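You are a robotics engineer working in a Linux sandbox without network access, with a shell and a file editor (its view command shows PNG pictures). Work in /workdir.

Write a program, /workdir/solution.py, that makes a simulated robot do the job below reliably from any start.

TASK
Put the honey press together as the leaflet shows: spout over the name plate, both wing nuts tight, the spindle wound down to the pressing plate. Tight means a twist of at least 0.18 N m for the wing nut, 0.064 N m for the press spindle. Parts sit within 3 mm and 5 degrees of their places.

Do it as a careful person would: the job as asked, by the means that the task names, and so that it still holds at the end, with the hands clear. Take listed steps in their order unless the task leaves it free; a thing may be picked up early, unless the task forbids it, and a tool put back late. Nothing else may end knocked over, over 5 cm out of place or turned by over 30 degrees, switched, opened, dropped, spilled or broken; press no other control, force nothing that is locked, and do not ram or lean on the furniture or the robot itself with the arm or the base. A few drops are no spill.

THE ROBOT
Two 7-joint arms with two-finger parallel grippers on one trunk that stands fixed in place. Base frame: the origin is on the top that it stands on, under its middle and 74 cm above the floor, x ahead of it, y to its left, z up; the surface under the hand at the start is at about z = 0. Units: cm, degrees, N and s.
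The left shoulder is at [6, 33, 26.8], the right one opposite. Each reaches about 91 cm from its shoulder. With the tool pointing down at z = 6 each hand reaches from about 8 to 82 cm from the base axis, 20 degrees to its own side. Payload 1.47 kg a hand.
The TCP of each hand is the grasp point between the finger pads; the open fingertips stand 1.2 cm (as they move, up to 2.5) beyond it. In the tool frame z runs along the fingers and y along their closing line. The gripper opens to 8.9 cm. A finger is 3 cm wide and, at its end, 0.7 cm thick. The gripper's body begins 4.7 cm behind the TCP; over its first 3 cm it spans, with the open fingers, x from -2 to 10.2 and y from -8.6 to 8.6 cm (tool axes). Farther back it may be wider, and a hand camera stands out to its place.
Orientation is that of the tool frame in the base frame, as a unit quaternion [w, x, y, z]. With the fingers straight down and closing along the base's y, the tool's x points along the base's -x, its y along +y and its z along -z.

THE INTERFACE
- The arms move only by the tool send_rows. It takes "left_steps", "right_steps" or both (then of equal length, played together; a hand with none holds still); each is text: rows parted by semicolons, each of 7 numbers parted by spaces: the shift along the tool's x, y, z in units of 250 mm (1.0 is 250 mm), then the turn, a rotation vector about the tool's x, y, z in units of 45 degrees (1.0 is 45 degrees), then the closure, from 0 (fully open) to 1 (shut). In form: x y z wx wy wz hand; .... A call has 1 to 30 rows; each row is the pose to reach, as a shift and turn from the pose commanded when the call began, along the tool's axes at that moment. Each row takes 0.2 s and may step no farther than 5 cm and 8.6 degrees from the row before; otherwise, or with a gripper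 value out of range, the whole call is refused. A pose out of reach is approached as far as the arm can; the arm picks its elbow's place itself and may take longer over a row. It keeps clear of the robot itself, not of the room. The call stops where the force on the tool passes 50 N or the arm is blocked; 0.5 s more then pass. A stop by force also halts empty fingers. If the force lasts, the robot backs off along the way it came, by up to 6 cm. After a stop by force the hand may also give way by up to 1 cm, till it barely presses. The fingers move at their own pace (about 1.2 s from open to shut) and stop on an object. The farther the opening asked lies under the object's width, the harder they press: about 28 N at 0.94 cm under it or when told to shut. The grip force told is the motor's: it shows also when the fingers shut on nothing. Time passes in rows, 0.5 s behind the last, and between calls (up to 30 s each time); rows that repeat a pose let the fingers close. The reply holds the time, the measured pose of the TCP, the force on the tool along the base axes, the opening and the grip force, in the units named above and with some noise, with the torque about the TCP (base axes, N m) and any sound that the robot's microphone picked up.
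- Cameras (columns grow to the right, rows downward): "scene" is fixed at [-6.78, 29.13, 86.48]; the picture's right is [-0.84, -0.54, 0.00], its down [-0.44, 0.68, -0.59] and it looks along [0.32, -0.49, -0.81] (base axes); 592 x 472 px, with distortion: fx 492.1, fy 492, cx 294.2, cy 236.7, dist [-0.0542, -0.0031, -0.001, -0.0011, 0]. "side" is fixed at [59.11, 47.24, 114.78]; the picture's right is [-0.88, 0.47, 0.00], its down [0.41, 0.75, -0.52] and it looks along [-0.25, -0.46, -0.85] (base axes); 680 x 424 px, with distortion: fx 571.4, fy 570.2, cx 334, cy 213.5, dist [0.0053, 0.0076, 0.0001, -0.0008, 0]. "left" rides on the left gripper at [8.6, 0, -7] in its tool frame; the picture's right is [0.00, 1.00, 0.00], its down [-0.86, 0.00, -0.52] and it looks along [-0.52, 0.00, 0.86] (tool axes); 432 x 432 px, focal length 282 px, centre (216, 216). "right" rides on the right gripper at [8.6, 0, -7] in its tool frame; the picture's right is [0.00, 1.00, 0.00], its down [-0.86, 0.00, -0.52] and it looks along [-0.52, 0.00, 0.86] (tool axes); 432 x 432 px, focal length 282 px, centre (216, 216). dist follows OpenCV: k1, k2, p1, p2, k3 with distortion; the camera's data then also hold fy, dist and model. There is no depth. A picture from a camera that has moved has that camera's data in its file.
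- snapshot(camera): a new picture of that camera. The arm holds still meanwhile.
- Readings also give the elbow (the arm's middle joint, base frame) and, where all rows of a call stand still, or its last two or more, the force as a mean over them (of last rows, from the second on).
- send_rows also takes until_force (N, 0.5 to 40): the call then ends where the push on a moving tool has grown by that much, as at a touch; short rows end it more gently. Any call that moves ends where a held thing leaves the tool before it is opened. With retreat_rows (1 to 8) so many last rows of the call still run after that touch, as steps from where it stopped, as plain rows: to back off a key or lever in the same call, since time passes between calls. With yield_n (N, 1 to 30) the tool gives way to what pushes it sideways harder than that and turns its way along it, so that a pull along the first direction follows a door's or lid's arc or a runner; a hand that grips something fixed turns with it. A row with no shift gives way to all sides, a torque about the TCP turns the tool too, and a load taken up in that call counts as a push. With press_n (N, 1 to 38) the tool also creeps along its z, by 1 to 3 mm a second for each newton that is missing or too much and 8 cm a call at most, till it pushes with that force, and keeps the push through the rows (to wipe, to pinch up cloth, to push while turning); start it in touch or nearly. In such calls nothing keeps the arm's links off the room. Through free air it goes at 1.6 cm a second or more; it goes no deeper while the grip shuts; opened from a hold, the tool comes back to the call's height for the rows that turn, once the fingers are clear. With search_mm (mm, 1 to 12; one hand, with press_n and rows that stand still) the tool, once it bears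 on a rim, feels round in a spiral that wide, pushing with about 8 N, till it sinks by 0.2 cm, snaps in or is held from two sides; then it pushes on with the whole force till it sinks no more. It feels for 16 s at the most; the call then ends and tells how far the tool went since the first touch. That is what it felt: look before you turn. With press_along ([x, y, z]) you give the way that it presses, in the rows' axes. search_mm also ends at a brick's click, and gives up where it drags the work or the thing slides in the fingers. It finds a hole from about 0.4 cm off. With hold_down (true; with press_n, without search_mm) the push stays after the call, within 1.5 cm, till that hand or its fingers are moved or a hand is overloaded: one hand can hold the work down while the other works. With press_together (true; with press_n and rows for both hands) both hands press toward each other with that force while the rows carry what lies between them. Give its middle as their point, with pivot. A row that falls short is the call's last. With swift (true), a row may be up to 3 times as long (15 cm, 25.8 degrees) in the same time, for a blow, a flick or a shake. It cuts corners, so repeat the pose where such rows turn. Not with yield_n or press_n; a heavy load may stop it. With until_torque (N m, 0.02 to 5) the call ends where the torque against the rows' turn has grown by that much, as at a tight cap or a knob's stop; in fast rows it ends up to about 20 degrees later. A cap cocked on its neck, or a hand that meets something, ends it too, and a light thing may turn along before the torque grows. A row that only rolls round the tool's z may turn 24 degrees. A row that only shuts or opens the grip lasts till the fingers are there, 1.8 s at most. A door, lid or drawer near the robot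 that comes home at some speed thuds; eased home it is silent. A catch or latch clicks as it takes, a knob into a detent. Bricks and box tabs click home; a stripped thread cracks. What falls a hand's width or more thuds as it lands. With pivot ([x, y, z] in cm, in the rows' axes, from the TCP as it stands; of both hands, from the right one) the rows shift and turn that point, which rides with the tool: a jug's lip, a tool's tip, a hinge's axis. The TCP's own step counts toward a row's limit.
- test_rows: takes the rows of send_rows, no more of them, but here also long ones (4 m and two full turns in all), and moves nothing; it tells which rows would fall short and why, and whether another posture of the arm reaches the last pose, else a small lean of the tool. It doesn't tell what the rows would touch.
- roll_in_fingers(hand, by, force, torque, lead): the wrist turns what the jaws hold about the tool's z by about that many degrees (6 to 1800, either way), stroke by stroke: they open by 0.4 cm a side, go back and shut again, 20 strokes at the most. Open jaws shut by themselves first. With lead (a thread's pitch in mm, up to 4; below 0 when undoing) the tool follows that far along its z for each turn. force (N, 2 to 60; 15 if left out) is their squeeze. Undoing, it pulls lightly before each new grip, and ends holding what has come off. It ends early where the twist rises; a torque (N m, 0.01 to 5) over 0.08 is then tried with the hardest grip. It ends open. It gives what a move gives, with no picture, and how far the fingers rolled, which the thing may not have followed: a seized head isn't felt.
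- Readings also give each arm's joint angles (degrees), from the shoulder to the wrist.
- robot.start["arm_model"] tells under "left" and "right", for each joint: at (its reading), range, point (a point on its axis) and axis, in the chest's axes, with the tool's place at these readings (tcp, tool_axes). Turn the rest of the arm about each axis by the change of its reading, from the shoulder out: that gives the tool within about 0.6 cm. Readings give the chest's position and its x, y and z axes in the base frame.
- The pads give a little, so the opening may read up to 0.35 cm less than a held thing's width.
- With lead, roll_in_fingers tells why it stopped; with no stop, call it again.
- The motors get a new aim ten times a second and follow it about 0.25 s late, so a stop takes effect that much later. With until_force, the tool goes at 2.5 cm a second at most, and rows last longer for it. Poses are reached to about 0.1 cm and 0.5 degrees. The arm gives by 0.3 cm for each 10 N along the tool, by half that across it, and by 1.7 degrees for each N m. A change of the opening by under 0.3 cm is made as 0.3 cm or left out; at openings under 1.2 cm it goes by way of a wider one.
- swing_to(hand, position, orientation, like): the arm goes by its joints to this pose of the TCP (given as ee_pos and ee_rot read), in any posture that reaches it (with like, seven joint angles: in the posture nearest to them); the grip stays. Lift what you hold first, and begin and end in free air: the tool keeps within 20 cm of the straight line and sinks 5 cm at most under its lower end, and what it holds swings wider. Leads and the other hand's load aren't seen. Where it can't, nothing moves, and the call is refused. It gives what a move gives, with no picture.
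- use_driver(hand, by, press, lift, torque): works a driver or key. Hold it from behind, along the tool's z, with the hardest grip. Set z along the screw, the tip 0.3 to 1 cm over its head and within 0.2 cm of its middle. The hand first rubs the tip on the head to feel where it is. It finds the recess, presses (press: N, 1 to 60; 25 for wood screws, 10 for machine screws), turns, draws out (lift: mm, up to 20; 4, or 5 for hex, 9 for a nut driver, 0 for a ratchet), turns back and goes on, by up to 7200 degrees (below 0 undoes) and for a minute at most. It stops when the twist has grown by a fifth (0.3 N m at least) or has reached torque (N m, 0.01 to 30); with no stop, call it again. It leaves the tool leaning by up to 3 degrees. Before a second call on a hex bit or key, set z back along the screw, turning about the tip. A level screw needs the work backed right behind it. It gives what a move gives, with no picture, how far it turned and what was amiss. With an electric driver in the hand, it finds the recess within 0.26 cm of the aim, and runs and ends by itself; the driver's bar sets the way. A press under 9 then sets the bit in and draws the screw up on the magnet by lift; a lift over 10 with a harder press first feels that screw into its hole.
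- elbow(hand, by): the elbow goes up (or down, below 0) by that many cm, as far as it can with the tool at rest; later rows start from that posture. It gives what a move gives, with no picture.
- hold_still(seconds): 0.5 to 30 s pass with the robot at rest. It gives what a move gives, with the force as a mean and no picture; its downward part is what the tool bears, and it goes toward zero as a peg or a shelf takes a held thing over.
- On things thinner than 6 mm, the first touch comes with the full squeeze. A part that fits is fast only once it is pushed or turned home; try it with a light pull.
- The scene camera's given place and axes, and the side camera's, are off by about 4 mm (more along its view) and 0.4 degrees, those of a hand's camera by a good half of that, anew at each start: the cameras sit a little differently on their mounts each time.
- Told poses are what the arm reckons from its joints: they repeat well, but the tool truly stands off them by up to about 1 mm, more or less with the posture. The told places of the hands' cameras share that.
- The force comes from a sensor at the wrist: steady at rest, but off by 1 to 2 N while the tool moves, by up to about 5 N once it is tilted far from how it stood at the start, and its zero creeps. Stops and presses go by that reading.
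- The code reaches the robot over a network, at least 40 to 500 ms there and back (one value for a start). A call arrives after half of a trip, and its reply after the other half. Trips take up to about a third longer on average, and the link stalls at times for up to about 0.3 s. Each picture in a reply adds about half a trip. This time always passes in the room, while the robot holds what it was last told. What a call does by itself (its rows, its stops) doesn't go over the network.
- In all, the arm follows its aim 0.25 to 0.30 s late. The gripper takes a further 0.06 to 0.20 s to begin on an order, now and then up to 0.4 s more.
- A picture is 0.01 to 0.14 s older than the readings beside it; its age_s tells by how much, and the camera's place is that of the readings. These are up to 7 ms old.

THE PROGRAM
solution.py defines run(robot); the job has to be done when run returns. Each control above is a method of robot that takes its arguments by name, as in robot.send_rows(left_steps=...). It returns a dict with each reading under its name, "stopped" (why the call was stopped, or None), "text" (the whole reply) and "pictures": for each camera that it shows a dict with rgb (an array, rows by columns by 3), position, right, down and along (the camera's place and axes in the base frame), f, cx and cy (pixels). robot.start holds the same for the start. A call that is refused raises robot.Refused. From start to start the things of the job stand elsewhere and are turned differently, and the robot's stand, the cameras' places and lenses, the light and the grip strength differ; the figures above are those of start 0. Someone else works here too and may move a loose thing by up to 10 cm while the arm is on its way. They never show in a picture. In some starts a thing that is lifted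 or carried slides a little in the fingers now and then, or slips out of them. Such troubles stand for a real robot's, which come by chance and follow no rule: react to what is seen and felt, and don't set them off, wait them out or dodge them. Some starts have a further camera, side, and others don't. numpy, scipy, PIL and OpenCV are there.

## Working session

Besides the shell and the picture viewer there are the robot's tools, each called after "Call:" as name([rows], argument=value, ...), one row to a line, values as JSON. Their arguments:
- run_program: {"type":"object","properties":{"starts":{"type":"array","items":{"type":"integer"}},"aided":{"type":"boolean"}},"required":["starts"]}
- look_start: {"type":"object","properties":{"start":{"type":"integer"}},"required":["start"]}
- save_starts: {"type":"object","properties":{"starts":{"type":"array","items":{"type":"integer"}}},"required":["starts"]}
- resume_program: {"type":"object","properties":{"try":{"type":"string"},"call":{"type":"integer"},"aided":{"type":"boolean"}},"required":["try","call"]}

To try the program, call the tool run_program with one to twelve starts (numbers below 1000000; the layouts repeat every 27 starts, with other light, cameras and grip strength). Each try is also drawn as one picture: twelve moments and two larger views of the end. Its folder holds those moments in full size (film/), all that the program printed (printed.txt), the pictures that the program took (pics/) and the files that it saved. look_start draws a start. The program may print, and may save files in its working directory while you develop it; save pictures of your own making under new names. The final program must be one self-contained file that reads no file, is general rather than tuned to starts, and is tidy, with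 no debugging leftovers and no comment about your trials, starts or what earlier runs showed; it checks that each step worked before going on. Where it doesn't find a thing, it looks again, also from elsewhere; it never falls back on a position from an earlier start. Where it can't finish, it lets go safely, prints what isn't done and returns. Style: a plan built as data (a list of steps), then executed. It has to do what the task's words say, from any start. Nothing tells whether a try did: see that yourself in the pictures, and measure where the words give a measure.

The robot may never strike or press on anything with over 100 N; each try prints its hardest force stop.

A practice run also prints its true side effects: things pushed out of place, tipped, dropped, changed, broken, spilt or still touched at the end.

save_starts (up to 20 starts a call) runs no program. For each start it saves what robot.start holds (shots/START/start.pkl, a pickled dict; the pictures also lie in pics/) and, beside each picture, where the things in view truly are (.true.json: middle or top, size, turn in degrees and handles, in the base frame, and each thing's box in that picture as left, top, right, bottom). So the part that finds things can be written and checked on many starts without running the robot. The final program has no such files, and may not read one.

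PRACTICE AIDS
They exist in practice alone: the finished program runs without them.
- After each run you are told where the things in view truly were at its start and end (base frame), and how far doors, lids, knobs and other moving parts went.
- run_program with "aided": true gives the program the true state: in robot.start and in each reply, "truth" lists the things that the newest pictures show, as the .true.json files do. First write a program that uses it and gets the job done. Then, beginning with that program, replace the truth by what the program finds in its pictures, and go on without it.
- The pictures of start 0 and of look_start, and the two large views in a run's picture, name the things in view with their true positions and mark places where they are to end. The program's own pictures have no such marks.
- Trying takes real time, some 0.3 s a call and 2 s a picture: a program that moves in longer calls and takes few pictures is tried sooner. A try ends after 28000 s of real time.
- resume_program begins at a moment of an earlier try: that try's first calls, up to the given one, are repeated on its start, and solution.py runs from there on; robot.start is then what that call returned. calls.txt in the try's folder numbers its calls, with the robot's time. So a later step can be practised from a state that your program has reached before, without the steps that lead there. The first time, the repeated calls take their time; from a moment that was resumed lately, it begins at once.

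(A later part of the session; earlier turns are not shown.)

```bash
cd /workdir && cat src/40_vision.py src/45_find.py src/50_arm.py
```

```text
# ---------------------------------------------------------------------------- pictures

def pick_up(image, pixels):
    """The image's values at an array of pixel places, which has three axes."""
    pixels = np.float32(pixels)
    return cv2.remap(image, pixels[..., 0], pixels[..., 1], cv2.INTER_LINEAR, borderMode=cv2.BORDER_REPLICATE)


def ramp(value, low, high):
    return np.clip((value - low) / (high - low), 0, 1)


def sort_colours(rgb):
    """How well each pixel matches each colour, judged against the green of the table."""
    red, green, blue = np.log(cv2.GaussianBlur(rgb, (0, 0), 0.8) + 8).transpose(2, 0, 1)
    a, b = red - green, blue - green
    greenish = (np.abs(a + b + 0.27) < 0.13) & (np.abs(a) < 0.25)
    a, b, light = (v - np.median(v[greenish] if greenish.any() else v) for v in (a, b, green))
    table = ramp(a + b, 0.14, 0.08) * ramp(b, -0.22, -0.12) * ramp(np.exp(red) - 8, 248, 238)
    grey = (1 - table) * ramp(a, 0.28, 0.2) * ramp(b, -0.1, -0.03)
    amber = ramp(b, -0.24, -0.4)
    wood = ramp(a, 0.14, 0.2) * ramp(b, -0.04, -0.1) * (1 - amber)
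    return {'other': 1 - table, 'grey': grey, 'black': grey * ramp(light, -0.15, -0.45), 'amber': amber,
            'wood': wood, 'yellow': amber + wood, 'red': ramp(a, 0.2, 0.35) * ramp(b, -0.18, -0.08)}


def stencil(shape, outlines):
    """A mask that is 1 within the hull of each set of pixel places."""
    mask = np.zeros(shape, np.uint8)
    for outline in outlines:
        cv2.fillConvexPoly(mask, cv2.convexHull(np.int32(np.clip(outline, -3000, 3000) * 16)), 1, shift=4)
    return mask


class View:
    """A picture from a hand camera, with the place that it was taken from."""

    def __init__(self, picture, arm):
        self.arm = arm
        self.rgb = np.float32(picture['rgb'])
        axes = Rotation.from_matrix(np.array([picture['right'], picture['down'], picture['along']]).T).as_matrix()
        self.told = pose(picture['position'], axes)
        self.tool = self.told @ inverse(CAMERA)
        self.focal, self.middle = picture['f'], np.array([picture['cx'], picture['cy']]) - 0.5
        self.size = np.array(self.rgb.shape[1::-1])
        smooth = cv2.GaussianBlur(self.rgb, (0, 0), 0.6)
        smooth /= np.median(smooth.reshape(-1, 3), 0).clip(70)
        self.contrast = smooth @ np.float32([[0.2, 0.9, 0.3], [0.3, -0.9, 0.3], [0.15, 0, -0.6]])
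        self.grain = 1.2 * np.median(np.linalg.norm(np.diff(self.contrast, axis=0), axis=2))
        self.colours = sort_colours(self.rgb)
        self.hand = placed(hand_solids(arm.opening), self.tool)
        self.clear = 1 - np.float32(stencil(self.rgb.shape[:2], [self.project(solid.corners) for solid in self.hand]))

    @property
    def camera(self):
        return self.told @ nudge(self.arm.mount)

    def pixels(self, points):
        """Where points given in the camera's frame show."""
        return self.focal * points[..., :2] / np.maximum(points[..., 2:], 0.5) + self.middle

    def project(self, points):
        return self.pixels(apply(inverse(self.camera), points))

    def inside(self, pixels, rim=2):
        return np.all((pixels > rim) & (pixels < self.size - 1 - rim), -1)

    def sees(self, points, others=()):
        """Which of the points are in the picture and not hidden."""
        seen = apply(inverse(self.camera), points)
        return self.inside(self.pixels(seen), 4) & (seen[:, 2] > 2) & ~concealed(self.camera[:3, 3], points, [*others, *self.hand])

    def outline(self, solids, T, others=(), step=5):
        """Visible edge points of solids at T (camera frame): in their frame, as pixels, their normals."""
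        eye = inverse(T)[:3, 3]
        spacing = step * max(np.linalg.norm(eye), 8) / self.focal
        points, tangents = map(np.concatenate, zip(*[solid.edges(eye, spacing) for solid in solids]))
        keep = self.sees(apply(self.camera @ T, points), others)
        for solid in solids:
            keep[keep] = ~solid.hides(eye, points[keep])
        pixels = self.pixels(apply(T, points[keep]))
        along = unit(self.pixels(apply(T, points[keep] + 0.01 * tangents[keep])) - pixels)
        return points[keep], pixels, along[:, ::-1] * [1, -1]

    def crossings(self, pixels, normals, reach):
        """The four clearest edges on each normal: how far off they lie, and how clear they are (0 to 1)."""
        steps = np.arange(-reach - 2, reach + 2.01, 0.5)
        line = pixels[:, None] + normals[:, None] * steps[:, None]
        aside = (normals[:, ::-1] * [1, -1])[:, None]
        profile = sum(pick_up(self.contrast, line + k * aside) for k in (-2, -1, 0, 1, 2)) / 5
        strength = np.linalg.norm(profile[:, 2:] - profile[:, :-2], axis=2)
        before, here, after = strength[:, :-2], strength[:, 1:-1], strength[:, 2:]
        offsets = steps[2:-2] + np.clip(0.25 * (before - after) / np.minimum(before - 2 * here + after, -1e-6), -0.5, 0.5)
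        above = np.where((here >= before) & (here > after), np.maximum(here - self.grain, 0), 0)
        best = np.argsort(-above, 1)[:, :4]
        above = np.take_along_axis(above, best, 1)
        return np.take_along_axis(offsets, best, 1), above / (above + 0.015 + 0.25 * above[:, :1])


@dataclass
class Fit:
    values: np.ndarray
    support: float      # how well the model's visible edges lie on edges of the pictures, 0 to 0.8
    count: int
    pose: np.ndarray = None
    score: float = 1.0  # how well the colours match, where they were looked at


def fit_edges(sights, leeway, reaches):
    """Finds the values that lay models on the edges of pictures.

    A sight is (view, solids, place, others): place(values) is the solids' pose in the camera's
    frame, and others may hide them. leeway tells how far from zero each value is likely to be.
    """
    leeway = np.array(leeway, float)
    values = np.zeros(len(leeway))
    for reach in reaches:
        found = []
        for view, solids, place, others in sights:
            points, pixels, normals = view.outline(solids, place(values), others)
            if len(points) > 3:
                moved = [view.pixels(apply(place(values + step), points)) - pixels for step in np.diag(leeway) * 1e-3]
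                found.append((np.sum(np.array(moved) * normals, 2).T * 1e3, *view.crossings(pixels, normals, reach)))
        if not found:
            return Fit(values, 0.0, 0)
        slope, offsets, clearness = map(np.concatenate, zip(*found))
        step = np.zeros(len(leeway))
        for scale in np.geomspace(reach * 0.6, max(0.6, reach * 0.2), 12):
            misses = offsets - (slope @ step)[:, None]
            belief = clearness * np.exp(-0.5 * (misses / scale) ** 2)
            weight = belief / (belief.sum(1, keepdims=True) + 0.25) / (2 * scale) ** 2
            matrix = slope.T @ (slope * weight.sum(1)[:, None]) + np.eye(len(leeway))
            step += 1.6 ** (scale > 1) * np.linalg.solve(matrix, slope.T @ np.sum(weight * misses, 1) - values / leeway - step)
        values = values + step * leeway
    support = np.mean(np.max(clearness * np.exp(-(misses / 1.2) ** 2), 1))
    return Fit(values, support, len(slope))


def fit_pose(views, solids, guess, leeway, reaches=(8, 4, 2), others=(), held=False):
    """Refines a pose, given in the base frame or, if held, in the tool's.

    leeway has six values: shifts and turns along the guess's own axes.
    """
    def sight(view):
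        start = inverse(view.camera) @ (view.tool @ guess if held else guess)
        return view, solids, lambda values: start @ nudge(values), others

    fit = fit_edges([sight(view) for view in views], np.maximum(leeway, 1e-4), reaches)
    fit.pose = guess @ nudge(fit.values)
    return fit


# ---------------------------------------------------------------------------- finding things

class Map:
    """A level grid on which several pictures are laid over each other. Known solids are left out."""

    def __init__(self, views, low, high, cell, known):
        self.views, self.low, self.cell, self.known = views, np.array(low), cell, known
        self.places = np.stack(np.meshgrid(*[np.arange(a, b, cell) for a, b in zip(low, high)]), -1)
        self.shape, self.sights = self.places.shape[:2], {}

    def sight(self, view, z):
        """Where the cells at height z show in a picture, and whether they do."""
        if (view, z) not in self.sights:
            eye = view.camera[:3, 3]
            points = apply(inverse(view.camera), np.dstack([self.places, np.full(self.shape, z)]))
            pixels = view.pixels(points)
            shadows = [eye[:2] + (c[:, :2] - eye[:2]) * (eye[2] - z) / (eye[2] - c[:, 2:].clip(z, eye[2] - 1))
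                       for c in (solid.corners for solid in self.known) if c[:, 2].max() > z - 0.2]
            hidden = stencil(self.shape, [(shadow - self.low) / self.cell for shadow in shadows])
            self.sights[view, z] = pixels, view.inside(pixels) * (points[..., 2] > 1) * (1 - hidden) * pick_up(view.clear, pixels)
        return self.sights[view, z]

    def layer(self, colour, z):
        """How well the cells at height z match a colour. One sight of the table rules out all 'other'."""
        sights = [self.sight(view, z) for view in self.views]
        match = np.array([pick_up(view.colours[colour], pixels) for view, (pixels, _) in zip(self.views, sights)])
        shows = np.array([shows for _, shows in sights])
        if colour == 'other':
            return np.float32(1 - np.max((1 - match) * shows, 0))
        return np.float32(np.sum(match * shows, 0) / (np.sum(shows, 0) + 0.05))

    def extent(self):
        """The corners of the table, as far as it shows."""
        table = ndimage.binary_opening(self.layer('other', 0) < 0.4, np.ones((5, 5)))
        labels, count = ndimage.label(table)
        if not count:
            raise Setback('the table is not in sight')
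        places = self.places[labels == 1 + np.bincount(labels[table] - 1).argmax()]
        return places.min(0), places.max(0)

    def clutter(self):
        """Tubes that cover the larger patches where something unknown hides the table."""
        shown = np.any([self.sight(view, 0)[1] > 0.5 for view in self.views], 0)
        hidden = ndimage.binary_closing((self.layer('other', 0) > 0.6) & shown, np.ones((3, 3)))
        sizes = cv2.distanceTransform(np.uint8(hidden), cv2.DIST_L2, 5) * self.cell
        tubes = []
        while sizes.max() > 2.3 and len(tubes) < 20:
            radius, middle = float(sizes.max()), self.places[np.unravel_index(sizes.argmax(), self.shape)]
            tubes.append(tube(radius + 0.7, (0, 15 if radius < 8 else 27), at=shift(*middle)))
            sizes[np.linalg.norm(self.places - middle, axis=2) < radius + 0.7] = 0
        return tubes

    def search(self, solids, lie, count):
        """The places where the pattern of these solids stands out best, as (score, pose)."""
        areas = {}
        for solid in placed(solids, lie.at):
            if solid.colour:
                areas.setdefault(solid.colour, []).append(solid.corners)
        levels = {colour: self.layer(colour, round(2 * np.percentile(np.concatenate(corners)[:, 2], 60)) / 2)
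                  for colour, corners in areas.items()}
        extent = np.hypot(*np.concatenate(sum(areas.values(), []))[:, :2].T).max()
        half = int((extent + 2) / self.cell)
        yaws = np.linspace(0, lie.period, math.ceil(lie.period / max(4, 30 / extent)) or 1, endpoint=False)
        scores = np.zeros((len(yaws), *self.shape), np.float32)
        for score, yaw in zip(scores, yaws):
            masks = {colour: stencil((2 * half + 1,) * 2, [apply(turn('z', yaw), c)[:, :2] / self.cell + half for c in corners])
                     for colour, corners in areas.items()}
            away = cv2.distanceTransform(1 - np.max(list(masks.values()), 0), cv2.DIST_L2, 5) * self.cell
            for colour, mask in masks.items():
                around = (away > 0.3) & (cv2.distanceTransform(1 - mask, cv2.DIST_L2, 5) * self.cell < 1.5)
                kernel = (mask - around * mask.sum() / max(around.sum(), 1)) / np.sum(list(masks.values()))
                score += cv2.filter2D(levels[colour], -1, np.float32(kernel), borderType=cv2.BORDER_REPLICATE)
        best = scores.max(0)
        peaks = np.argwhere((best == ndimage.maximum_filter(best, int(3 / self.cell))) & (best > 0.15))
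        return [(best[i, j], standing(*self.places[i, j], 0, yaws[scores[:, i, j].argmax()]) @ lie.at)
                for i, j in sorted(peaks, key=lambda peak: -best[tuple(peak)])[:count]]


def turned_to_spout(area, T):
    """The pan's pose, turned to where its spout shows."""
    guesses = [T @ turn('z', yaw) for yaw in range(0, 360, 4)]
    along = np.array([(x, y, 1.3) for y in (0, -1.2, 1.2) for x in (6.8, 7.4, 8.0, 8.5)])
    points = np.concatenate([apply(guess, along) for guess in guesses])
    shows = np.array([view.sees(points, area.known + [SHAPES['pan'][0].placed(T)]) for view in area.views])
    match = np.array([pick_up(view.colours['grey'], view.project(points)[None])[0] for view in area.views])
    grey = (np.sum(match * shows, 0) / (np.sum(shows, 0) + 0.05)).reshape(len(guesses), 3, -1).mean(2)
    return guesses[ndimage.uniform_filter1d(grey @ [1, -0.5, -0.5], 3, mode='wrap').argmax()]


def identify(area, kind, count=3):
    """The fits of a kind of thing on a map, best first."""
    fits = []
    for lie in LIES[kind]:
        for score, guess in area.search(SHAPES[kind], lie, count):
            fit = fit_pose(area.views, SHAPES[kind], guess, lie.leeway, others=area.known)
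            if kind == 'pan':
                fit = fit_pose(area.views, SHAPES[kind], turned_to_spout(area, fit.pose), lie.leeway, others=area.known)
            fit.score = score
            fits.append(fit)
    return sorted(fits, key=lambda fit: -fit.score * fit.support)


def propped(kind, T):
    """Poses near T in which a part leans one way or another, as when it rests on something."""
    corners = np.concatenate([solid.corners for solid in placed(SHAPES[kind], T)])
    middle, poses = corners.mean(0), []
    for azimuth, angle in itertools.product(range(0, 360, 45), (9, 20)):
        tip = shift(*middle) @ turn('z', azimuth) @ turn('x', angle) @ turn('z', -azimuth) @ shift(*-middle)
        poses.append(shift(z=corners[:, 2].min() - apply(tip, corners)[:, 2].min()) @ tip @ T)
    return poses


def overlaps(kind, T, solids):
    """Whether a part at T would take up much the same room as other solids."""
    points = apply(T, bulk(kind)[:, :3])
    return np.mean(np.min([solid.distance(points) for solid in solids], 0) < 0.15) > 0.4

# ---------------------------------------------------------------------------- driving the arms

class Arm:
    """One arm with its gripper and camera."""

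    def __init__(self, robot, side, readings):
        self.robot, self.side, self.readings = robot, side, readings
        self.chain = Chain(robot.start['arm_model'][side], np.array(robot.start['chest position']))
        self.closure = 1 - self.reading('gripper_width') / WIDEST
        self.mount = np.zeros(6)            # how the camera truly sits, against what is told
        self.held, self.load = None, None   # the part in the fingers, and its pose in the tool's frame
        self.grip = None
        self.aim = self.tool                # the pose last commanded, from which the rows count

    def reading(self, name):
        return np.array(self.readings[f'{self.side}_{name}'], float)

    @property
    def tool(self):
        w, x, y, z = self.reading('ee_rot')
        return pose(self.reading('ee_pos'), Rotation.from_quat([x, y, z, w]).as_matrix())

    @property
    def joints(self):
        return self.reading('joint angles')

    @property
    def opening(self):
        return float(self.reading('gripper_width'))

    def call(self, control, **arguments):
        try:
            reply = getattr(self.robot, control)(**arguments)
        except self.robot.Refused as refusal:
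            raise Setback(f'{control} was refused: {refusal}') from None
        self.readings.update(reply)
        return reply

    def send(self, rows, **options):
        """Sends rows, each a shift and a rotation vector along the tool's axes."""
        text = '; '.join(' '.join(f'{v:.5f}' for v in [*(row[:3] / 25), *(row[3:] / 45), np.clip(self.closure, 0, 1)])
                         for row in rows)
        aim = self.aim @ nudge(rows[-1])
        reply = self.call('send_rows', **{f'{self.side}_steps': text}, **options)
        distance, angle = apart(aim, self.tool)
        as_told = distance < 0.2 and angle < 1 and not reply['stopped'] and 'press_n' not in options
        self.aim = aim @ nudge(0.3 * difference(aim, self.tool)) if as_told else self.tool
        return reply

    def glide(self, goal, step=3.0, **options):
        """Moves straight toward the goal; gives the last reply, which may tell of a stop."""
        while True:
            move = difference(self.aim, goal)
            count = max(1, math.ceil(max(np.linalg.norm(move[:3]) / step, np.linalg.norm(move[3:]) / 8)))
            rows = [move * k / count for k in range(1, min(count, 30) + 1)]
            aim = self.aim @ nudge(rows[-1])
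            reply = self.send(rows, **options)
            if count <= 30 or reply['stopped'] or apart(self.tool, aim)[0] > 1 or apart(self.tool, aim)[1] > 3:
                return reply

    def move(self, goal, step=3.0, exact=False):
        """Moves straight to the goal, and with exact corrects what is left over."""
        for _ in range(3):
            reply = self.glide(goal, step)
            distance, angle = apart(self.tool, goal)
            if reply['stopped']:
                raise Setback(f'the {self.side} arm was stopped: {reply["stopped"]}')
            if distance < (0.07 if exact else 0.3) and angle < (0.3 if exact else 1.2):
                return
        if distance > 0.3 or angle > 1.2:
            raise Setback(f'the {self.side} arm fell short')

    def feel(self, goal, step=1.0, force=6):
        """Moves straight toward the goal until it touches something; gives the way that is left."""
        self.glide(goal, step, until_force=force)
        return apart(self.tool, goal)[0]

    def orbit(self, middle, angle, pitch, step=8, **options):
        """Turns the tool clockwise about the vertical through a point, sinking as on a thread."""
        tool, count = self.aim, math.ceil(angle / step)
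        rows = []
        for part in np.arange(1, count + 1) / count * angle:
            goal = standing(*middle[:2], -pitch * part / 360, -part) @ shift(*-middle[:2]) @ tool
            rows.append(np.r_[difference(tool, goal)[:3], -part * tool[2, :3]])
        return self.send(rows, **options)

    def roll(self, angle):
        count = max(1, math.ceil(abs(angle) / 20))
        if self.send([np.r_[np.zeros(5), angle * k / count] for k in range(1, count + 1)])['stopped']:
            raise Setback(f'the {self.side} hand cannot turn')

    def swing(self, posture):
        """Goes by the joints to a posture, in short pieces; tells whether the arm took that posture."""
        start = self.joints
        path = self.chain.frames(np.linspace(start, posture, 21))[:, 7]
        chord = np.linspace(path[0, :3, 3], path[-1, :3, 3], 21)
        if np.linalg.norm(path[:, :3, 3] - chord, axis=1).max() > 14 or path[:, 2, 3].min() < chord[:, 2].min() - 3 \
                or np.abs(posture - start)[:4].max() > 90:
            return self.swing((start + posture) / 2) and self.swing(posture)
        x, y, z, w = Rotation.from_matrix(path[-1, :3, :3]).as_quat()
        reply = self.call('swing_to', hand=self.side, position=path[-1, :3, 3].tolist(),
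                          orientation=[w, x, y, z], like=posture.tolist())
        self.aim = self.tool
        if reply['stopped']:
            raise Setback(f'the {self.side} arm was stopped: {reply["stopped"]}')
        return np.abs(self.joints - posture).max() < 12

    def open(self, width):
        self.closure = 1 - width / WIDEST
        self.send([np.zeros(6)])

    def rest(self, seconds=0.5):
        self.call('hold_still', seconds=seconds)

    def picture(self):
        self.rest()
        return View(self.call('snapshot', camera=self.side)['pictures'][self.side], self)
```

```bash
cd /workdir && cat src/60_hands.py src/65_move.py
```

```text
# ---------------------------------------------------------------------------- grips

@dataclass(eq=False)
class Grip:
    at: np.ndarray      # the tool's pose in the part's frame
    width: float        # of the part between the pads
    opening: float      # of the jaws on the way in and out
    cost: float = 0.0
    beside: float = 0.0  # how far along its x the hand comes down before it slides to the grip

    def entry(self, T):
        return T @ self.at @ shift(self.beside)


def pinch(point, azimuth, tilt, depth, width):
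    """The tool pose whose jaws close level along the azimuth and reach depth below the point.

    The tool leans by tilt about the closing line; above 0, its camera is on the upper side.
    """
    c, s = math.cos(math.radians(tilt)), abs(math.sin(math.radians(tilt)))
    from_tip = max((depth - 1.5 * s) / c, min(depth / (c + s), 0.6))
    aside = math.copysign(1.5 - (depth - from_tip * c) / s, tilt) if s > 1e-6 else 0.0
    return shift(*point) @ turn('z', azimuth - 90) @ DOWN @ turn('y', tilt) \
        @ shift(aside, 0, from_tip - fingertip(width))


TILTS = (0, 15, -15, 30)


def wall_grips(radius, rim, depth, width, azimuths, cost):
    return [Grip(pinch(apply(turn('z', a), np.array([radius, 0, rim - 0.8])), a + flip, tilt, depth - 0.8, width),
                 width, 2.6, cost + abs(tilt) / 12) for a in azimuths for flip in (0, 180) for tilt in TILTS]


def upright_grips(kind):
    """The ways to hold a part that stands as it will in the press."""
    if kind == 'pan':
        return wall_grips(5.6, 3.0, 1.6, 0.4, [a for a in range(-150, 181, 15) if abs(a) > 25], 0)
    if kind == 'basket':
        return [Grip(pinch((0, 0, z), a, tilt, 1.0, 8.6), 8.6, WIDEST, abs(tilt) / 12 + z - 5.8, beside)
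                for a in range(0, 360, 20) for tilt in TILTS for z in (5.8, 7.0) for beside in (3.2, -3.2)] \
            + wall_grips(4.03, 8.0, 2.1, 0.5, range(0, 360, 20), 7)
    if kind == 'plate':
        return [Grip(pinch((0, 0, 3.8), a, tilt, 1.0, 2.2), 2.2, 4.2, abs(tilt) / 12)
                for a in range(0, 360, 20) for tilt in TILTS]
    if kind == 'bar':
        return [Grip(pinch((x, 0, 0.9), a, tilt, 0.65, 3.0), 3.0, 5.0, abs(tilt) / 6 + 2 * abs(x))
                for a in (90, -90) for x in (0, -3, 3) for tilt in TILTS]
    if kind == 'nut':
        return [Grip(pinch((0, 0, 1.9), a, tilt, 1.0, 4.0), 4.0, 5.2, abs(tilt) / 12) for a in (0, 180) for tilt in TILTS]
    return [Grip(pinch((0, 0, 8.4), a, tilt, 1.0 + abs(tilt) / 50, 4.6), 4.6, 6.6, abs(tilt) / 12)
            for a in range(30, 390, 60) for tilt in TILTS]


def fitting_grips(kind, T):
    """The grips in which a part at the pose T can be taken straight to its place."""
    if lean(T) < 25:
        return upright_grips(kind)
    back, along = inverse(T), heading(T @ turn('y', -90))
    if kind == 'spindle':
        return [Grip(back @ pinch(apply(T, np.array([0, 0, 8.35])), along + 90, tilt, depth, 4.7), 4.7, 6.4,
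                     abs(tilt - 40) / 20 + 2 - depth) for tilt in (50, 40, 30, 15, 0) for depth in (2.0, 1.4)]
    if kind == 'nut' and abs(T[2, 0]) < 0.17:
        return [Grip(back @ pinch(apply(T, np.array([0, 0, 1.8])), along - 90, tilt, 0.65, 4.0), 4.0, 5.2, (30 + tilt) / 30)
                for tilt in (-30, -20, -10, 0)]
    return []


def rough_grips(kind, T):
    """Grips in which the pads meet a part at two places that face each other, however it lies."""
    solids, grips = SHAPES[kind], []
    middle = shift(*bulk(kind)[:, :3].mean(0))
    along = heading(T @ turn('y', -90)) if lean(T) > 25 else heading(T)
    for azimuth, tilt in itertools.product(range(0, 360, 15), (0, 15, -15, -30, 35, 50)):
        tool = middle @ pose(axes=(inverse(T) @ turn('z', along + azimuth) @ DOWN @ turn('y', tilt))[:3, :3])
        eye = (tool @ shift(z=-500))[:3, 3]
        x, y, z = apply(inverse(tool), np.concatenate([solid.edges(eye, 0.1)[0] for solid in solids])).T
        options = []
        for aside, tips in itertools.product(np.arange(-3, 3.1, 0.5), z.min() + np.arange(0.6, 3.5, 0.3)):
            between, well_on = (np.abs(x - aside) < 1.6) & (z < tips + 0.1), (np.abs(x - aside) < 1.2) & (z < tips - 0.3)
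            if not well_on.any():
                continue
            low, high = y[between].min(), y[between].max()
            a, b = (np.c_[x, z][well_on & touches] for touches in (y < low + 0.06, y > high - 0.06))
            if len(a) and len(b) and high - low < 6:
                skew = np.linalg.norm(np.maximum(0, np.maximum(a.min(0) - b.max(0), b.min(0) - a.max(0)))) / (high - low)
                both = np.r_[a, b]
                cost = 8 * skew + np.linalg.norm(both.mean(0)) / 2 + 0.3 / (0.2 + np.ptp(both, axis=0).max()) \
                    + np.hypot(aside - both[:, 0].mean(), tips - 0.8 - both[:, 1].mean()) / 2 + abs(tilt) / 60
                if skew < 0.2:
                    options.append(Grip(tool @ shift(aside, (low + high) / 2, tips - fingertip(high - low)),
                                        high - low, math.ceil(2 * (high - low + 0.8)) / 2, cost))
        grips += options
    return grips


def shifts(kind, T):
    """Ways to bring a part elsewhere on the table, as grips and attitudes to leave it in; best first."""
    if lean(T) < 25 and kind not in ('nut', 'spindle'):
        yield upright_grips(kind), [shift()]
    elif kind == 'nut' and lean(T) > 25:
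        grips, side = rough_grips(kind, T), math.copysign(1, T[2, 1])
        yield [grip for grip in grips if abs(grip.at[0, 1]) > 0.98], [turn('x', side * angle) for angle in (5, 15, 25)]
        yield grips, [turn('x', side * 90)]
    else:
        yield rough_grips(kind, T), [T]


def bulk(kind):
    """Spheres that enclose a part, for its clearance while it is carried."""
    def ring(radius, z, size):
        return [(radius * math.cos(a), radius * math.sin(a), z, size) for a in np.radians(np.arange(0, 360, 30))]

    return np.array({
        'pan': ring(4.6, 1.5, 1.7) + [(0, 0, 1.5, 1.6), (7.9, 0, 1.0, 1.0)],
        'basket': ring(3.0, 1.5, 1.7) + ring(3.0, 4, 1.7) + ring(3.0, 6.5, 1.7),
        'plate': ring(3.0, 0.6, 1.1) + [(0, 0, 1.2, 1.3)],
        'bar': [(x, 0, 1.0, 1.7) for x in np.linspace(-8.5, 8.5, 11)],
        'nut': [(0, 0, 0.8, 1.1), (1.3, 0, 1.4, 1.0), (-1.3, 0, 1.4, 1.0)],
        'spindle': ring(1.6, 8.4, 1.1) + [(0, 0, z, 0.7) for z in np.linspace(0.6, 7, 7)]}[kind])
# ---------------------------------------------------------------------------- moving about

PARKED = {'left': np.array([-10.0, -20, 0, 95, 0, 105, 0]), 'right': np.array([-8.0, -50, 8, 95, 0, 105, 0])}


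class NoRoom(Setback):
    """The arm cannot get there and keep clear of the room."""


def kind_of(name):
    return name.split()[0]


def shape_of(name, T):
    return placed(SHAPES[kind_of(name)], T)


def lifted(T, spheres, height):
    """A pose raised, if need be, until the spheres that ride with it are above a height."""
    return shift(z=max(0, height - np.min(apply(T, spheres[:, :3])[:, 2] - spheres[:, 3]))) @ T


class Bench:
    """What is known of the room: the table's corner between two walls, the things and the clutter.

    Until it has been seen, the walls are taken to be as near as the arms allow, and the back of
    the table to be full of tall things.
    """

    def __init__(self):
        self.corner = np.array([64.0, -47.0])
        self.clutter = [box((45, 200), (-200, 200), (0, 28))]
        self.poses = {}

    def things(self, without=()):
        return self.clutter + [solid for name, T in self.poses.items() if name not in without for solid in shape_of(name, T)]

    def travel_height(self):
        """The height above which the hand and its load clear the press."""
        return 3 + max([STUD_TOP + 1.2] + [solid.corners[:, 2].max() for name, T in self.poses.items()
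                                           if name != 'leaflet' for solid in shape_of(name, T)])

    def solids(self, without=(), floor=0):
        x, y = self.corner
        return [box((-40, 200), (-200, 200), (-50, floor)), box((x, 300), (-300, 300), (0, 300)),
                box((-300, 300), (-300, y), (0, 300))] + self.things(without)


class Mover:
    """Takes one arm at a time to where it is needed, while the other is parked.

    The hand travels high, and goes straight down to its work and straight up from it.
    """

    def __init__(self, robot, bench):
        readings = dict(robot.start)
        self.bench = bench
        self.arms = [Arm(robot, side, readings) for side in ('right', 'left')]

    def other(self, arm):
        return self.arms[1 - self.arms.index(arm)]

    def rest_of_robot(self, arm, posture):
        other = self.other(arm)
        return np.concatenate([beads(*piece) for piece in MAST]
                              + [other.chain.column, other.chain.body(posture, WIDEST) + [0, 0, 0, 2.5]])

    def room(self, arm, openings, without=()):
        return Room(self.bench.solids([*without, arm.held]), self.rest_of_robot(arm, PARKED[self.other(arm).side]), openings)

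    def travel(self, arm, held, load, openings=None, parked=True):
        """The room for travel with a part at the pose load in the hand."""
        spheres = bulk(kind_of(held)) if held else np.zeros((0, 4))
        spheres[:, :3] = apply(load if held else np.eye(4), spheres[:, :3])
        other = self.other(arm)
        return Room(self.bench.solids([held], floor=10), self.rest_of_robot(arm, PARKED[other.side] if parked else other.joints),
                    openings or (arm.opening,), spheres)

    def rise(self, arm):
        up = lifted(arm.tool, self.travel(arm, arm.held, arm.load).hand, self.bench.travel_height())
        if apart(arm.tool, up)[0] > 0.5:
            arm.move(up, step=2)

    def swing(self, arm, posture, room):
        for _ in range(3):
            way = arm.chain.way(arm.joints, posture, room, tilt=20 if arm.held else 180)
            if way and all(arm.swing(q) for q in way):
                return
            if not way:
                break
        raise NoRoom(f'there is no clear way for the {arm.side} arm')

    def park(self, arm):
        if np.abs(arm.joints - PARKED[arm.side]).max() > 12:
            self.rise(arm)
            self.swing(arm, PARKED[arm.side], self.travel(arm, arm.held, arm.load, parked=False))

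    def plan(self, arm, routes, openings=None, without=(), carrying=None):
        """The routes that this arm can run, best first. Each gains two corners at the height for
        travel: one well clear of the walls, and one straight above its beginning.

        With carrying, a (part, load, posture), the plan is for a later moment.
        """
        if not routes:
            return []
        if carrying is None:
            self.rise(arm)
        held, load, posture = carrying or (arm.held, arm.load, arm.joints)
        travel, height = self.travel(arm, held, load, openings), self.bench.travel_height()
        tops = np.array([lifted(route.corners[0], travel.hand, height) for route in routes])
        entries = np.array([shift(-x, y) @ tops for x in (0, 2) for y in (0, 2)])
        first = np.argmax([travel.hand_gap(tools) >= 0 for tools in entries], 0)
        routes = [Route([entries[first[k], k], tops[k], *route.corners], route.cost, route.choice)
                  for k, route in enumerate(routes)]
        routes = solve(arm.chain, posture, routes, self.room(arm, openings or (arm.opening,), without), travel)
        return [route for route in routes if not held or route.straight or route.posture[5] * posture[5] > 0]

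    def start(self, arm, routes):
        """Brings the arm above the beginning of the first planned route that it can get to."""
        self.park(self.other(arm))
        tried = []
        for route in routes:
            if len(tried) < 6 and all(np.abs(route.posture - posture).max() > 25 for posture in tried):
                tried.append(route.posture)
                with contextlib.suppress(NoRoom):
                    if route.straight:
                        arm.move(route.corners[0])
                    else:
                        self.swing(arm, route.posture, self.travel(arm, arm.held, arm.load))
                    arm.move(route.corners[1])
                    return route
        raise NoRoom(f'the {arm.side} arm has no room')

    def go(self, arm, routes, openings=None, without=()):
        return self.start(arm, self.plan(arm, routes, openings, without))

    def look(self, arm, point, distances, tilts, azimuths, spots=None, without=()):
        """Takes a picture of a point. The choices are dicts of value: cost; spots should be in sight."""
        routes = []
        for (distance, a), (tilt, b), (azimuth, c) in itertools.product(distances.items(), tilts.items(), azimuths.items()):
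            tool = viewpoint(point, azimuth, tilt, distance)
            hidden = 0 if spots is None else np.mean(concealed((tool @ CAMERA)[:3, 3], spots, self.bench.things(without)))
            routes.append(Route([tool], a + b + c + 8 * hidden))
        arm.move(self.go(arm, routes).corners[-1], step=2)
        return arm.picture()


def viewpoint(point, azimuth, tilt, distance):
    """The tool pose that shows a point a little above the picture's middle, clear of the fingers."""
    sight = np.array([-math.sin(math.radians(24)), 0, math.cos(math.radians(24))])
    return shift(*point) @ turn('z', azimuth + 180) @ DOWN @ turn('y', tilt) @ shift(*-(CAMERA[:3, 3] + distance * sight))


def around(azimuth):
    """Azimuths to choose from, with their costs."""
    return {azimuth + aside: abs(aside) / 25 for aside in (0, 30, -30, 60, -60)}
```

```bash
cd /workdir && cat src/70_scout.py
```

```text
# ---------------------------------------------------------------------------- looking about

STATIONS = [(33, -32, 180), (33, 8, 180), (30, 22, 90), (30, -5, 0), (36, -30, 0), (26, -52, -30)]
LARGE = ('leaflet', 'rest', 'basket', 'pan', 'plate', 'bar')
SMALL = ('spindle', 'nut 1', 'nut 2')
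NEAR = {'pan': 25, 'basket': 24, 'plate': 22, 'bar': 25, 'nut': 18, 'spindle': 22}     # distances for a close look
FIRM = 0.27         # the least support that a fit from close by must have
SURE = 0.34         # the least, where the part may as well be elsewhere
GOOD = 0.42         # with this much, no other fit is looked for
FEW = 50            # fewer edge points than this tell too little


class Scout:
    """Keeps the bench up to date by looking."""

    def __init__(self, mover):
        self.mover, self.bench, self.poses = mover, mover.bench, mover.bench.poses
        self.mounted = set()        # the parts that are on the press and move with it
        self.offered = {}           # where parts were last known on the press, before they were seen to sit
        self.refuted = []           # kinds and poses that a close look did not bear out
        self.calibrated, self.surveys = set(), 0
        feet = [arm.chain.shoulder[:2] for arm in mover.arms] + [(0, 0)]
        self.robot = [tube(radius, span, at=shift(*foot)) for foot in feet for radius, span in ((6.8, (0, 2)), (5, (0, 22)))]

    def area(self, views, cell, middle=None, radius=None, without=()):
        x, y = self.bench.corner
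        low, high = np.array([1, y + 0.5]), np.array([x - 0.5, 52])
        if middle is not None:
            low, high = np.maximum(low, middle[:2] - radius), np.minimum(high, middle[:2] + radius)
        return Map(views, low, high, cell, self.robot + self.bench.things(without))

    def survey(self):
        """Looks over the whole table, each time from other places, and finds all that is loose."""
        arm, views = self.mover.arms[0], []
        arm.open(WIDEST)
        aside = 5 * math.sin(2.3 * self.surveys)
        for x, y, azimuth in STATIONS:
            point = (x - aside, max(y + aside, self.bench.corner[1] + 15), 0)
            with contextlib.suppress(NoRoom):
                views.append(self.mover.look(arm, point, {52: 0, 46: 1}, {24: 0, 12: 0.7}, around(azimuth + 4 * aside)))
            if views and 'frame' not in self.poses:
                low, high = Map(views, (0, -90), (95, 40), 0.4, []).extent()
                self.bench.corner = np.array([max(high[0], self.bench.corner[0]), min(low[1], self.bench.corner[1])])
        self.surveys += 1
        self.find_frame(views)
        if arm not in self.calibrated:
            views += self.calibrate(arm)
        self.find_loose(views)

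    def find_frame(self, views):
        area = self.area(views, 0.4)
        area.known = self.robot
        fits = identify(area, 'frame')
        if not fits or fits[0].score < 0.3:
            raise Setback('the frame is not in sight')
        old = self.poses.setdefault('frame', fits[0].pose)
        new = min((fits[0].pose @ turn('z', a) for a in (0, 180)), key=lambda T: apart(old, T)[1])
        if apart(old, new)[0] > 0.5 or apart(old, new)[1] > 2:
            self.move_press(new)
            self.calibrated.clear()

    def move_press(self, frame):
        change = levelled(frame, 0) @ inverse(self.poses['frame'])
        for name in self.mounted | {'frame'}:
            self.poses[name] = change @ self.poses[name]

    def find_loose(self, views):
        self.bench.clutter = []
        for name in set(LARGE + SMALL) - self.mounted:
            self.poses.pop(name, None)
        self.poses.update(self.offered)
        self.offered.clear()
        for names, cell in ((LARGE, 0.4), (SMALL, 0.25)):
            for name in names:
                if name not in self.poses:
                    self.find(name, self.area(views, cell))
            self.bench.clutter = self.bench.clutter or self.area(views, 0.4).clutter()

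    def find(self, name, area):
        """Takes the likeliest place for a thing; less likely are those where a close look has failed."""
        def merit(fit):
            return fit.score * fit.support / (1 + (apart(fit.pose, self.poses['frame'])[0] / 60) ** 2)

        def doubt(fit):
            return sum(other == kind and apart(T, fit.pose)[0] < 3 for other, T in self.refuted)

        kind = kind_of(name)
        fits = [fit for fit in identify(area, kind, 4) if merit(fit) > 0.06
                and not (kind in NEAR and overlaps(kind, fit.pose, area.known))]
        if fits:
            self.poses[name] = max(fits, key=lambda fit: merit(fit) * 0.3 ** doubt(fit)).pose

    def calibrate(self, arm):
        """Looks at the frame from four sides and finds from that how the camera sits on the hand."""
        views, frame = [], levelled(self.poses['frame'], 0)
        for azimuth in (-90, 0, 90, 180):
            with contextlib.suppress(NoRoom):
                views.append(self.mover.look(arm, apply(frame, np.array([0, 0, 4])), {30: 0, 35: 1}, {0: 0, 10: 1}, around(azimuth)))
        solids, others = SHAPES['frame'], [solid for name in self.mounted for solid in shape_of(name, self.poses[name])]
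        sights = [(view, solids, lambda v, told=view.told: inverse(told @ nudge(v[:6])) @ frame @ nudge(v[6:]), others)
                  for view in views]
        fit = fit_edges(sights, (0.15, 0.15, 0.3, 0.2, 0.2, 0.15, 0.6, 0.6, 0.005, 0.02, 0.02, 2), (8, 4, 2, 2))
        if len(views) < 3 or fit.support < FIRM:
            raise Setback('the frame does not show clearly from all sides')
        arm.mount = fit.values[:6]
        self.calibrated.add(arm)
        self.move_press(frame @ nudge(fit.values[6:]))
        return views

    def name_plate(self):
        """Turns the frame's pose so that the name plate is on its -x side."""
        arm = self.mover.arms[0]
        face = np.array([(-6.75, y, 1.1) for y in [*np.linspace(-3, 3, 12), *np.linspace(4.2, 6, 6), *np.linspace(-6, -4.2, 6)]])
        sides = sorted((self.poses['frame'] @ turn('z', a) for a in (0, 180)), key=lambda T: -T[0, 0])
        for side in sides:
            points = apply(side, face)
            choices = {heading(side) + 180 + aside: abs(aside) / 40 for aside in (0, 20, -20, 40, -40)}
            with contextlib.suppress(NoRoom):
                view = self.mover.look(arm, points.mean(0), {28: 0, 34: 0.5}, {0: 0, 10: 1}, choices, points)
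                shows = view.sees(points, self.bench.things())
                green = pick_up(view.rgb, view.project(points)[None])[0, :, 1]
                middle, flanks = green[:12][shows[:12]], green[12:][shows[12:]]
                if min(len(middle), len(flanks)) > 3 and np.median(middle) > 1.35 * np.median(flanks):
                    self.poses['frame'] = side
                    return
        raise Setback('the name plate is not in sight')

    def pose_of(self, name):
        if name not in self.poses:
            raise Setback(f'the {kind_of(name)} is not in sight')
        return self.poses[name]

    def close_views(self, name, distance):
        """Two pictures of a part from different sides, by the first arm that has room for them."""
        middle = apply(self.pose_of(name), bulk(kind_of(name))[:, :3]).mean(0)
        spots = middle + np.c_[np.r_[circle(1.5, 4), [(0, 0)]], np.full(5, 0.5)]
        distances, tilts = {distance: 0, distance + 5: 1, distance + 11: 2}, {0: 0, 15: 0.7}
        for arm in self.mover.arms:
            with contextlib.suppress(NoRoom):
                first = self.mover.look(arm, middle, distances, tilts, dict.fromkeys(range(0, 360, 45), 0), spots, [name])
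                azimuths = {heading(arm.tool) + a: (180 - abs(a)) / 60 for a in (180, 135, -135, 90, -90, 60, -60)}
                views = [first, self.mover.look(arm, middle, distances, tilts, azimuths, spots, [name])]
                if arm not in self.calibrated:
                    self.calibrate(arm)
                return middle, views
        raise NoRoom(f'no arm has room to look at the {kind_of(name)}')

    def inspect(self, name):
        """Finds from close by how a part lies. Gives the pictures."""
        kind, T = kind_of(name), self.pose_of(name)
        middle, views = self.close_views(name, NEAR[kind])
        area = self.area(views, 0.15 if name in SMALL else 0.3, middle, 9 if name in SMALL else 18, [name])

        def as_known():
            return [fit_pose(views, SHAPES[kind], T, (0.25, 0.25, 0.2, 1.5, 1.5, 6), (12, 5, 2), area.known)]

        def on_table():
            return identify(area, kind, 2)

        def leaning():
            return [fit_pose(views, SHAPES[kind], guess, (0.6, 0.6, 0.6, 5, 5, 6), (12, 5, 2), area.known)
                    for guess in propped(kind, fit.pose)]

        fit = Fit(None, 0.0, 0, T)
        for search in (as_known, on_table, leaning) if lean(T) < 25 and T[2, 3] > 1.5 else (on_table, as_known, leaning):
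            if fit.support < GOOD:
                fit = max([fit] + [other for other in search() if other.support > fit.support + 0.04
                                   and other.count > FEW and not overlaps(kind, other.pose, area.known)],
                          key=lambda other: other.support)
        if fit.support < SURE:
            self.refuted.append((kind, T))
            raise Setback(f'the {kind} is no longer where it was')
        self.poses[name] = fit.pose
        return views

    def hiders(self, views, without):
        """What may hide a thing in these pictures: the other things, and what the hand holds."""
        arm = views[0].arm
        held = shape_of(arm.held, arm.tool @ arm.load) if arm.held else []
        return held + self.bench.things([*without, *(arm.held for arm in self.mover.arms)])

    def refit(self, name, views, leeway):
        """Corrects the pose of a thing that should be about where it was. leeway is along the base axes."""
        T = self.pose_of(name)
        leeway = np.sqrt(np.reshape(leeway, (2, 3)) ** 2 @ T[:3, :3] ** 2).ravel()
        fit = fit_pose(views, SHAPES[kind_of(name)], T, leeway, (12, 5, 2), self.hiders(views, [name]))
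        if fit.support < FIRM or apart(T, fit.pose)[0] > 1:
            raise Setback(f'the {kind_of(name)} is no longer where it was')
        self.poses[name] = fit.pose
        return fit.pose

    def see_press(self, views, leeway, singly=None):
        """The poses of the frame and of all that is on it, as these pictures show them.

        They are fitted as one body, and then the part named by singly on its own.
        """
        names, T = self.mounted | {'frame'}, self.poses['frame']
        solids = [solid for name in sorted(names) for solid in shape_of(name, inverse(T) @ self.poses[name])]
        fit = fit_pose(views, solids, T, (leeway, leeway, 0.08, 0.12, 0.12, 4 * leeway), (12, 5, 2), self.hiders(views, names))
        firm = fit.support >= FIRM and apart(T, fit.pose)[0] < 1
        if not firm and fit.count > 2 * FEW:
            raise Setback('the frame is no longer where it was')
        seen = {name: (fit.pose if firm else T) @ inverse(T) @ self.poses[name] for name in names}
        if singly:
            fit = fit_pose(views, SHAPES[singly], seen[singly], (0.06, 0.06, 0.02, 0.05, 0.05, 0.3), (3, 2),
                           self.hiders(views, [singly]))
            if fit.support >= FIRM and fit.count > FEW:
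                seen[singly] = fit.pose
        return seen

    def in_hand(self, arm, view):
        """Finds how the held part sits in the fingers, even if it has slid in them."""
        pads, down = shift(z=fingertip(arm.opening) - 0.7), -arm.tool[2, :3]
        guesses = [(inverse(arm.grip.at), 0.03), (arm.load, 0.015)] \
            + [(shift(*slide * down) @ pads @ turn('y', angle) @ inverse(pads) @ arm.load, 0)
               for slide in (0, 0.5) for angle in (0, 6, -6, 14, -14) if slide or angle]
        fits, others = [], self.bench.things([arm.held])
        for load, favour in guesses:
            fit = fit_pose([view], shape_of(arm.held, inverse(pads) @ load), pads, (0.18, 0.05, 0.18, 1.5, 4, 2.5),
                           (12, 5, 2), others, held=True)
            fits.append((fit.support + favour, fit.support, fit.pose @ inverse(pads) @ load))
        _, support, load = max(fits, key=lambda fit: fit[0])
        if support < FIRM:
            raise Setback(f'the {kind_of(arm.held)} does not sit in the fingers as it should')
        arm.load = load
```

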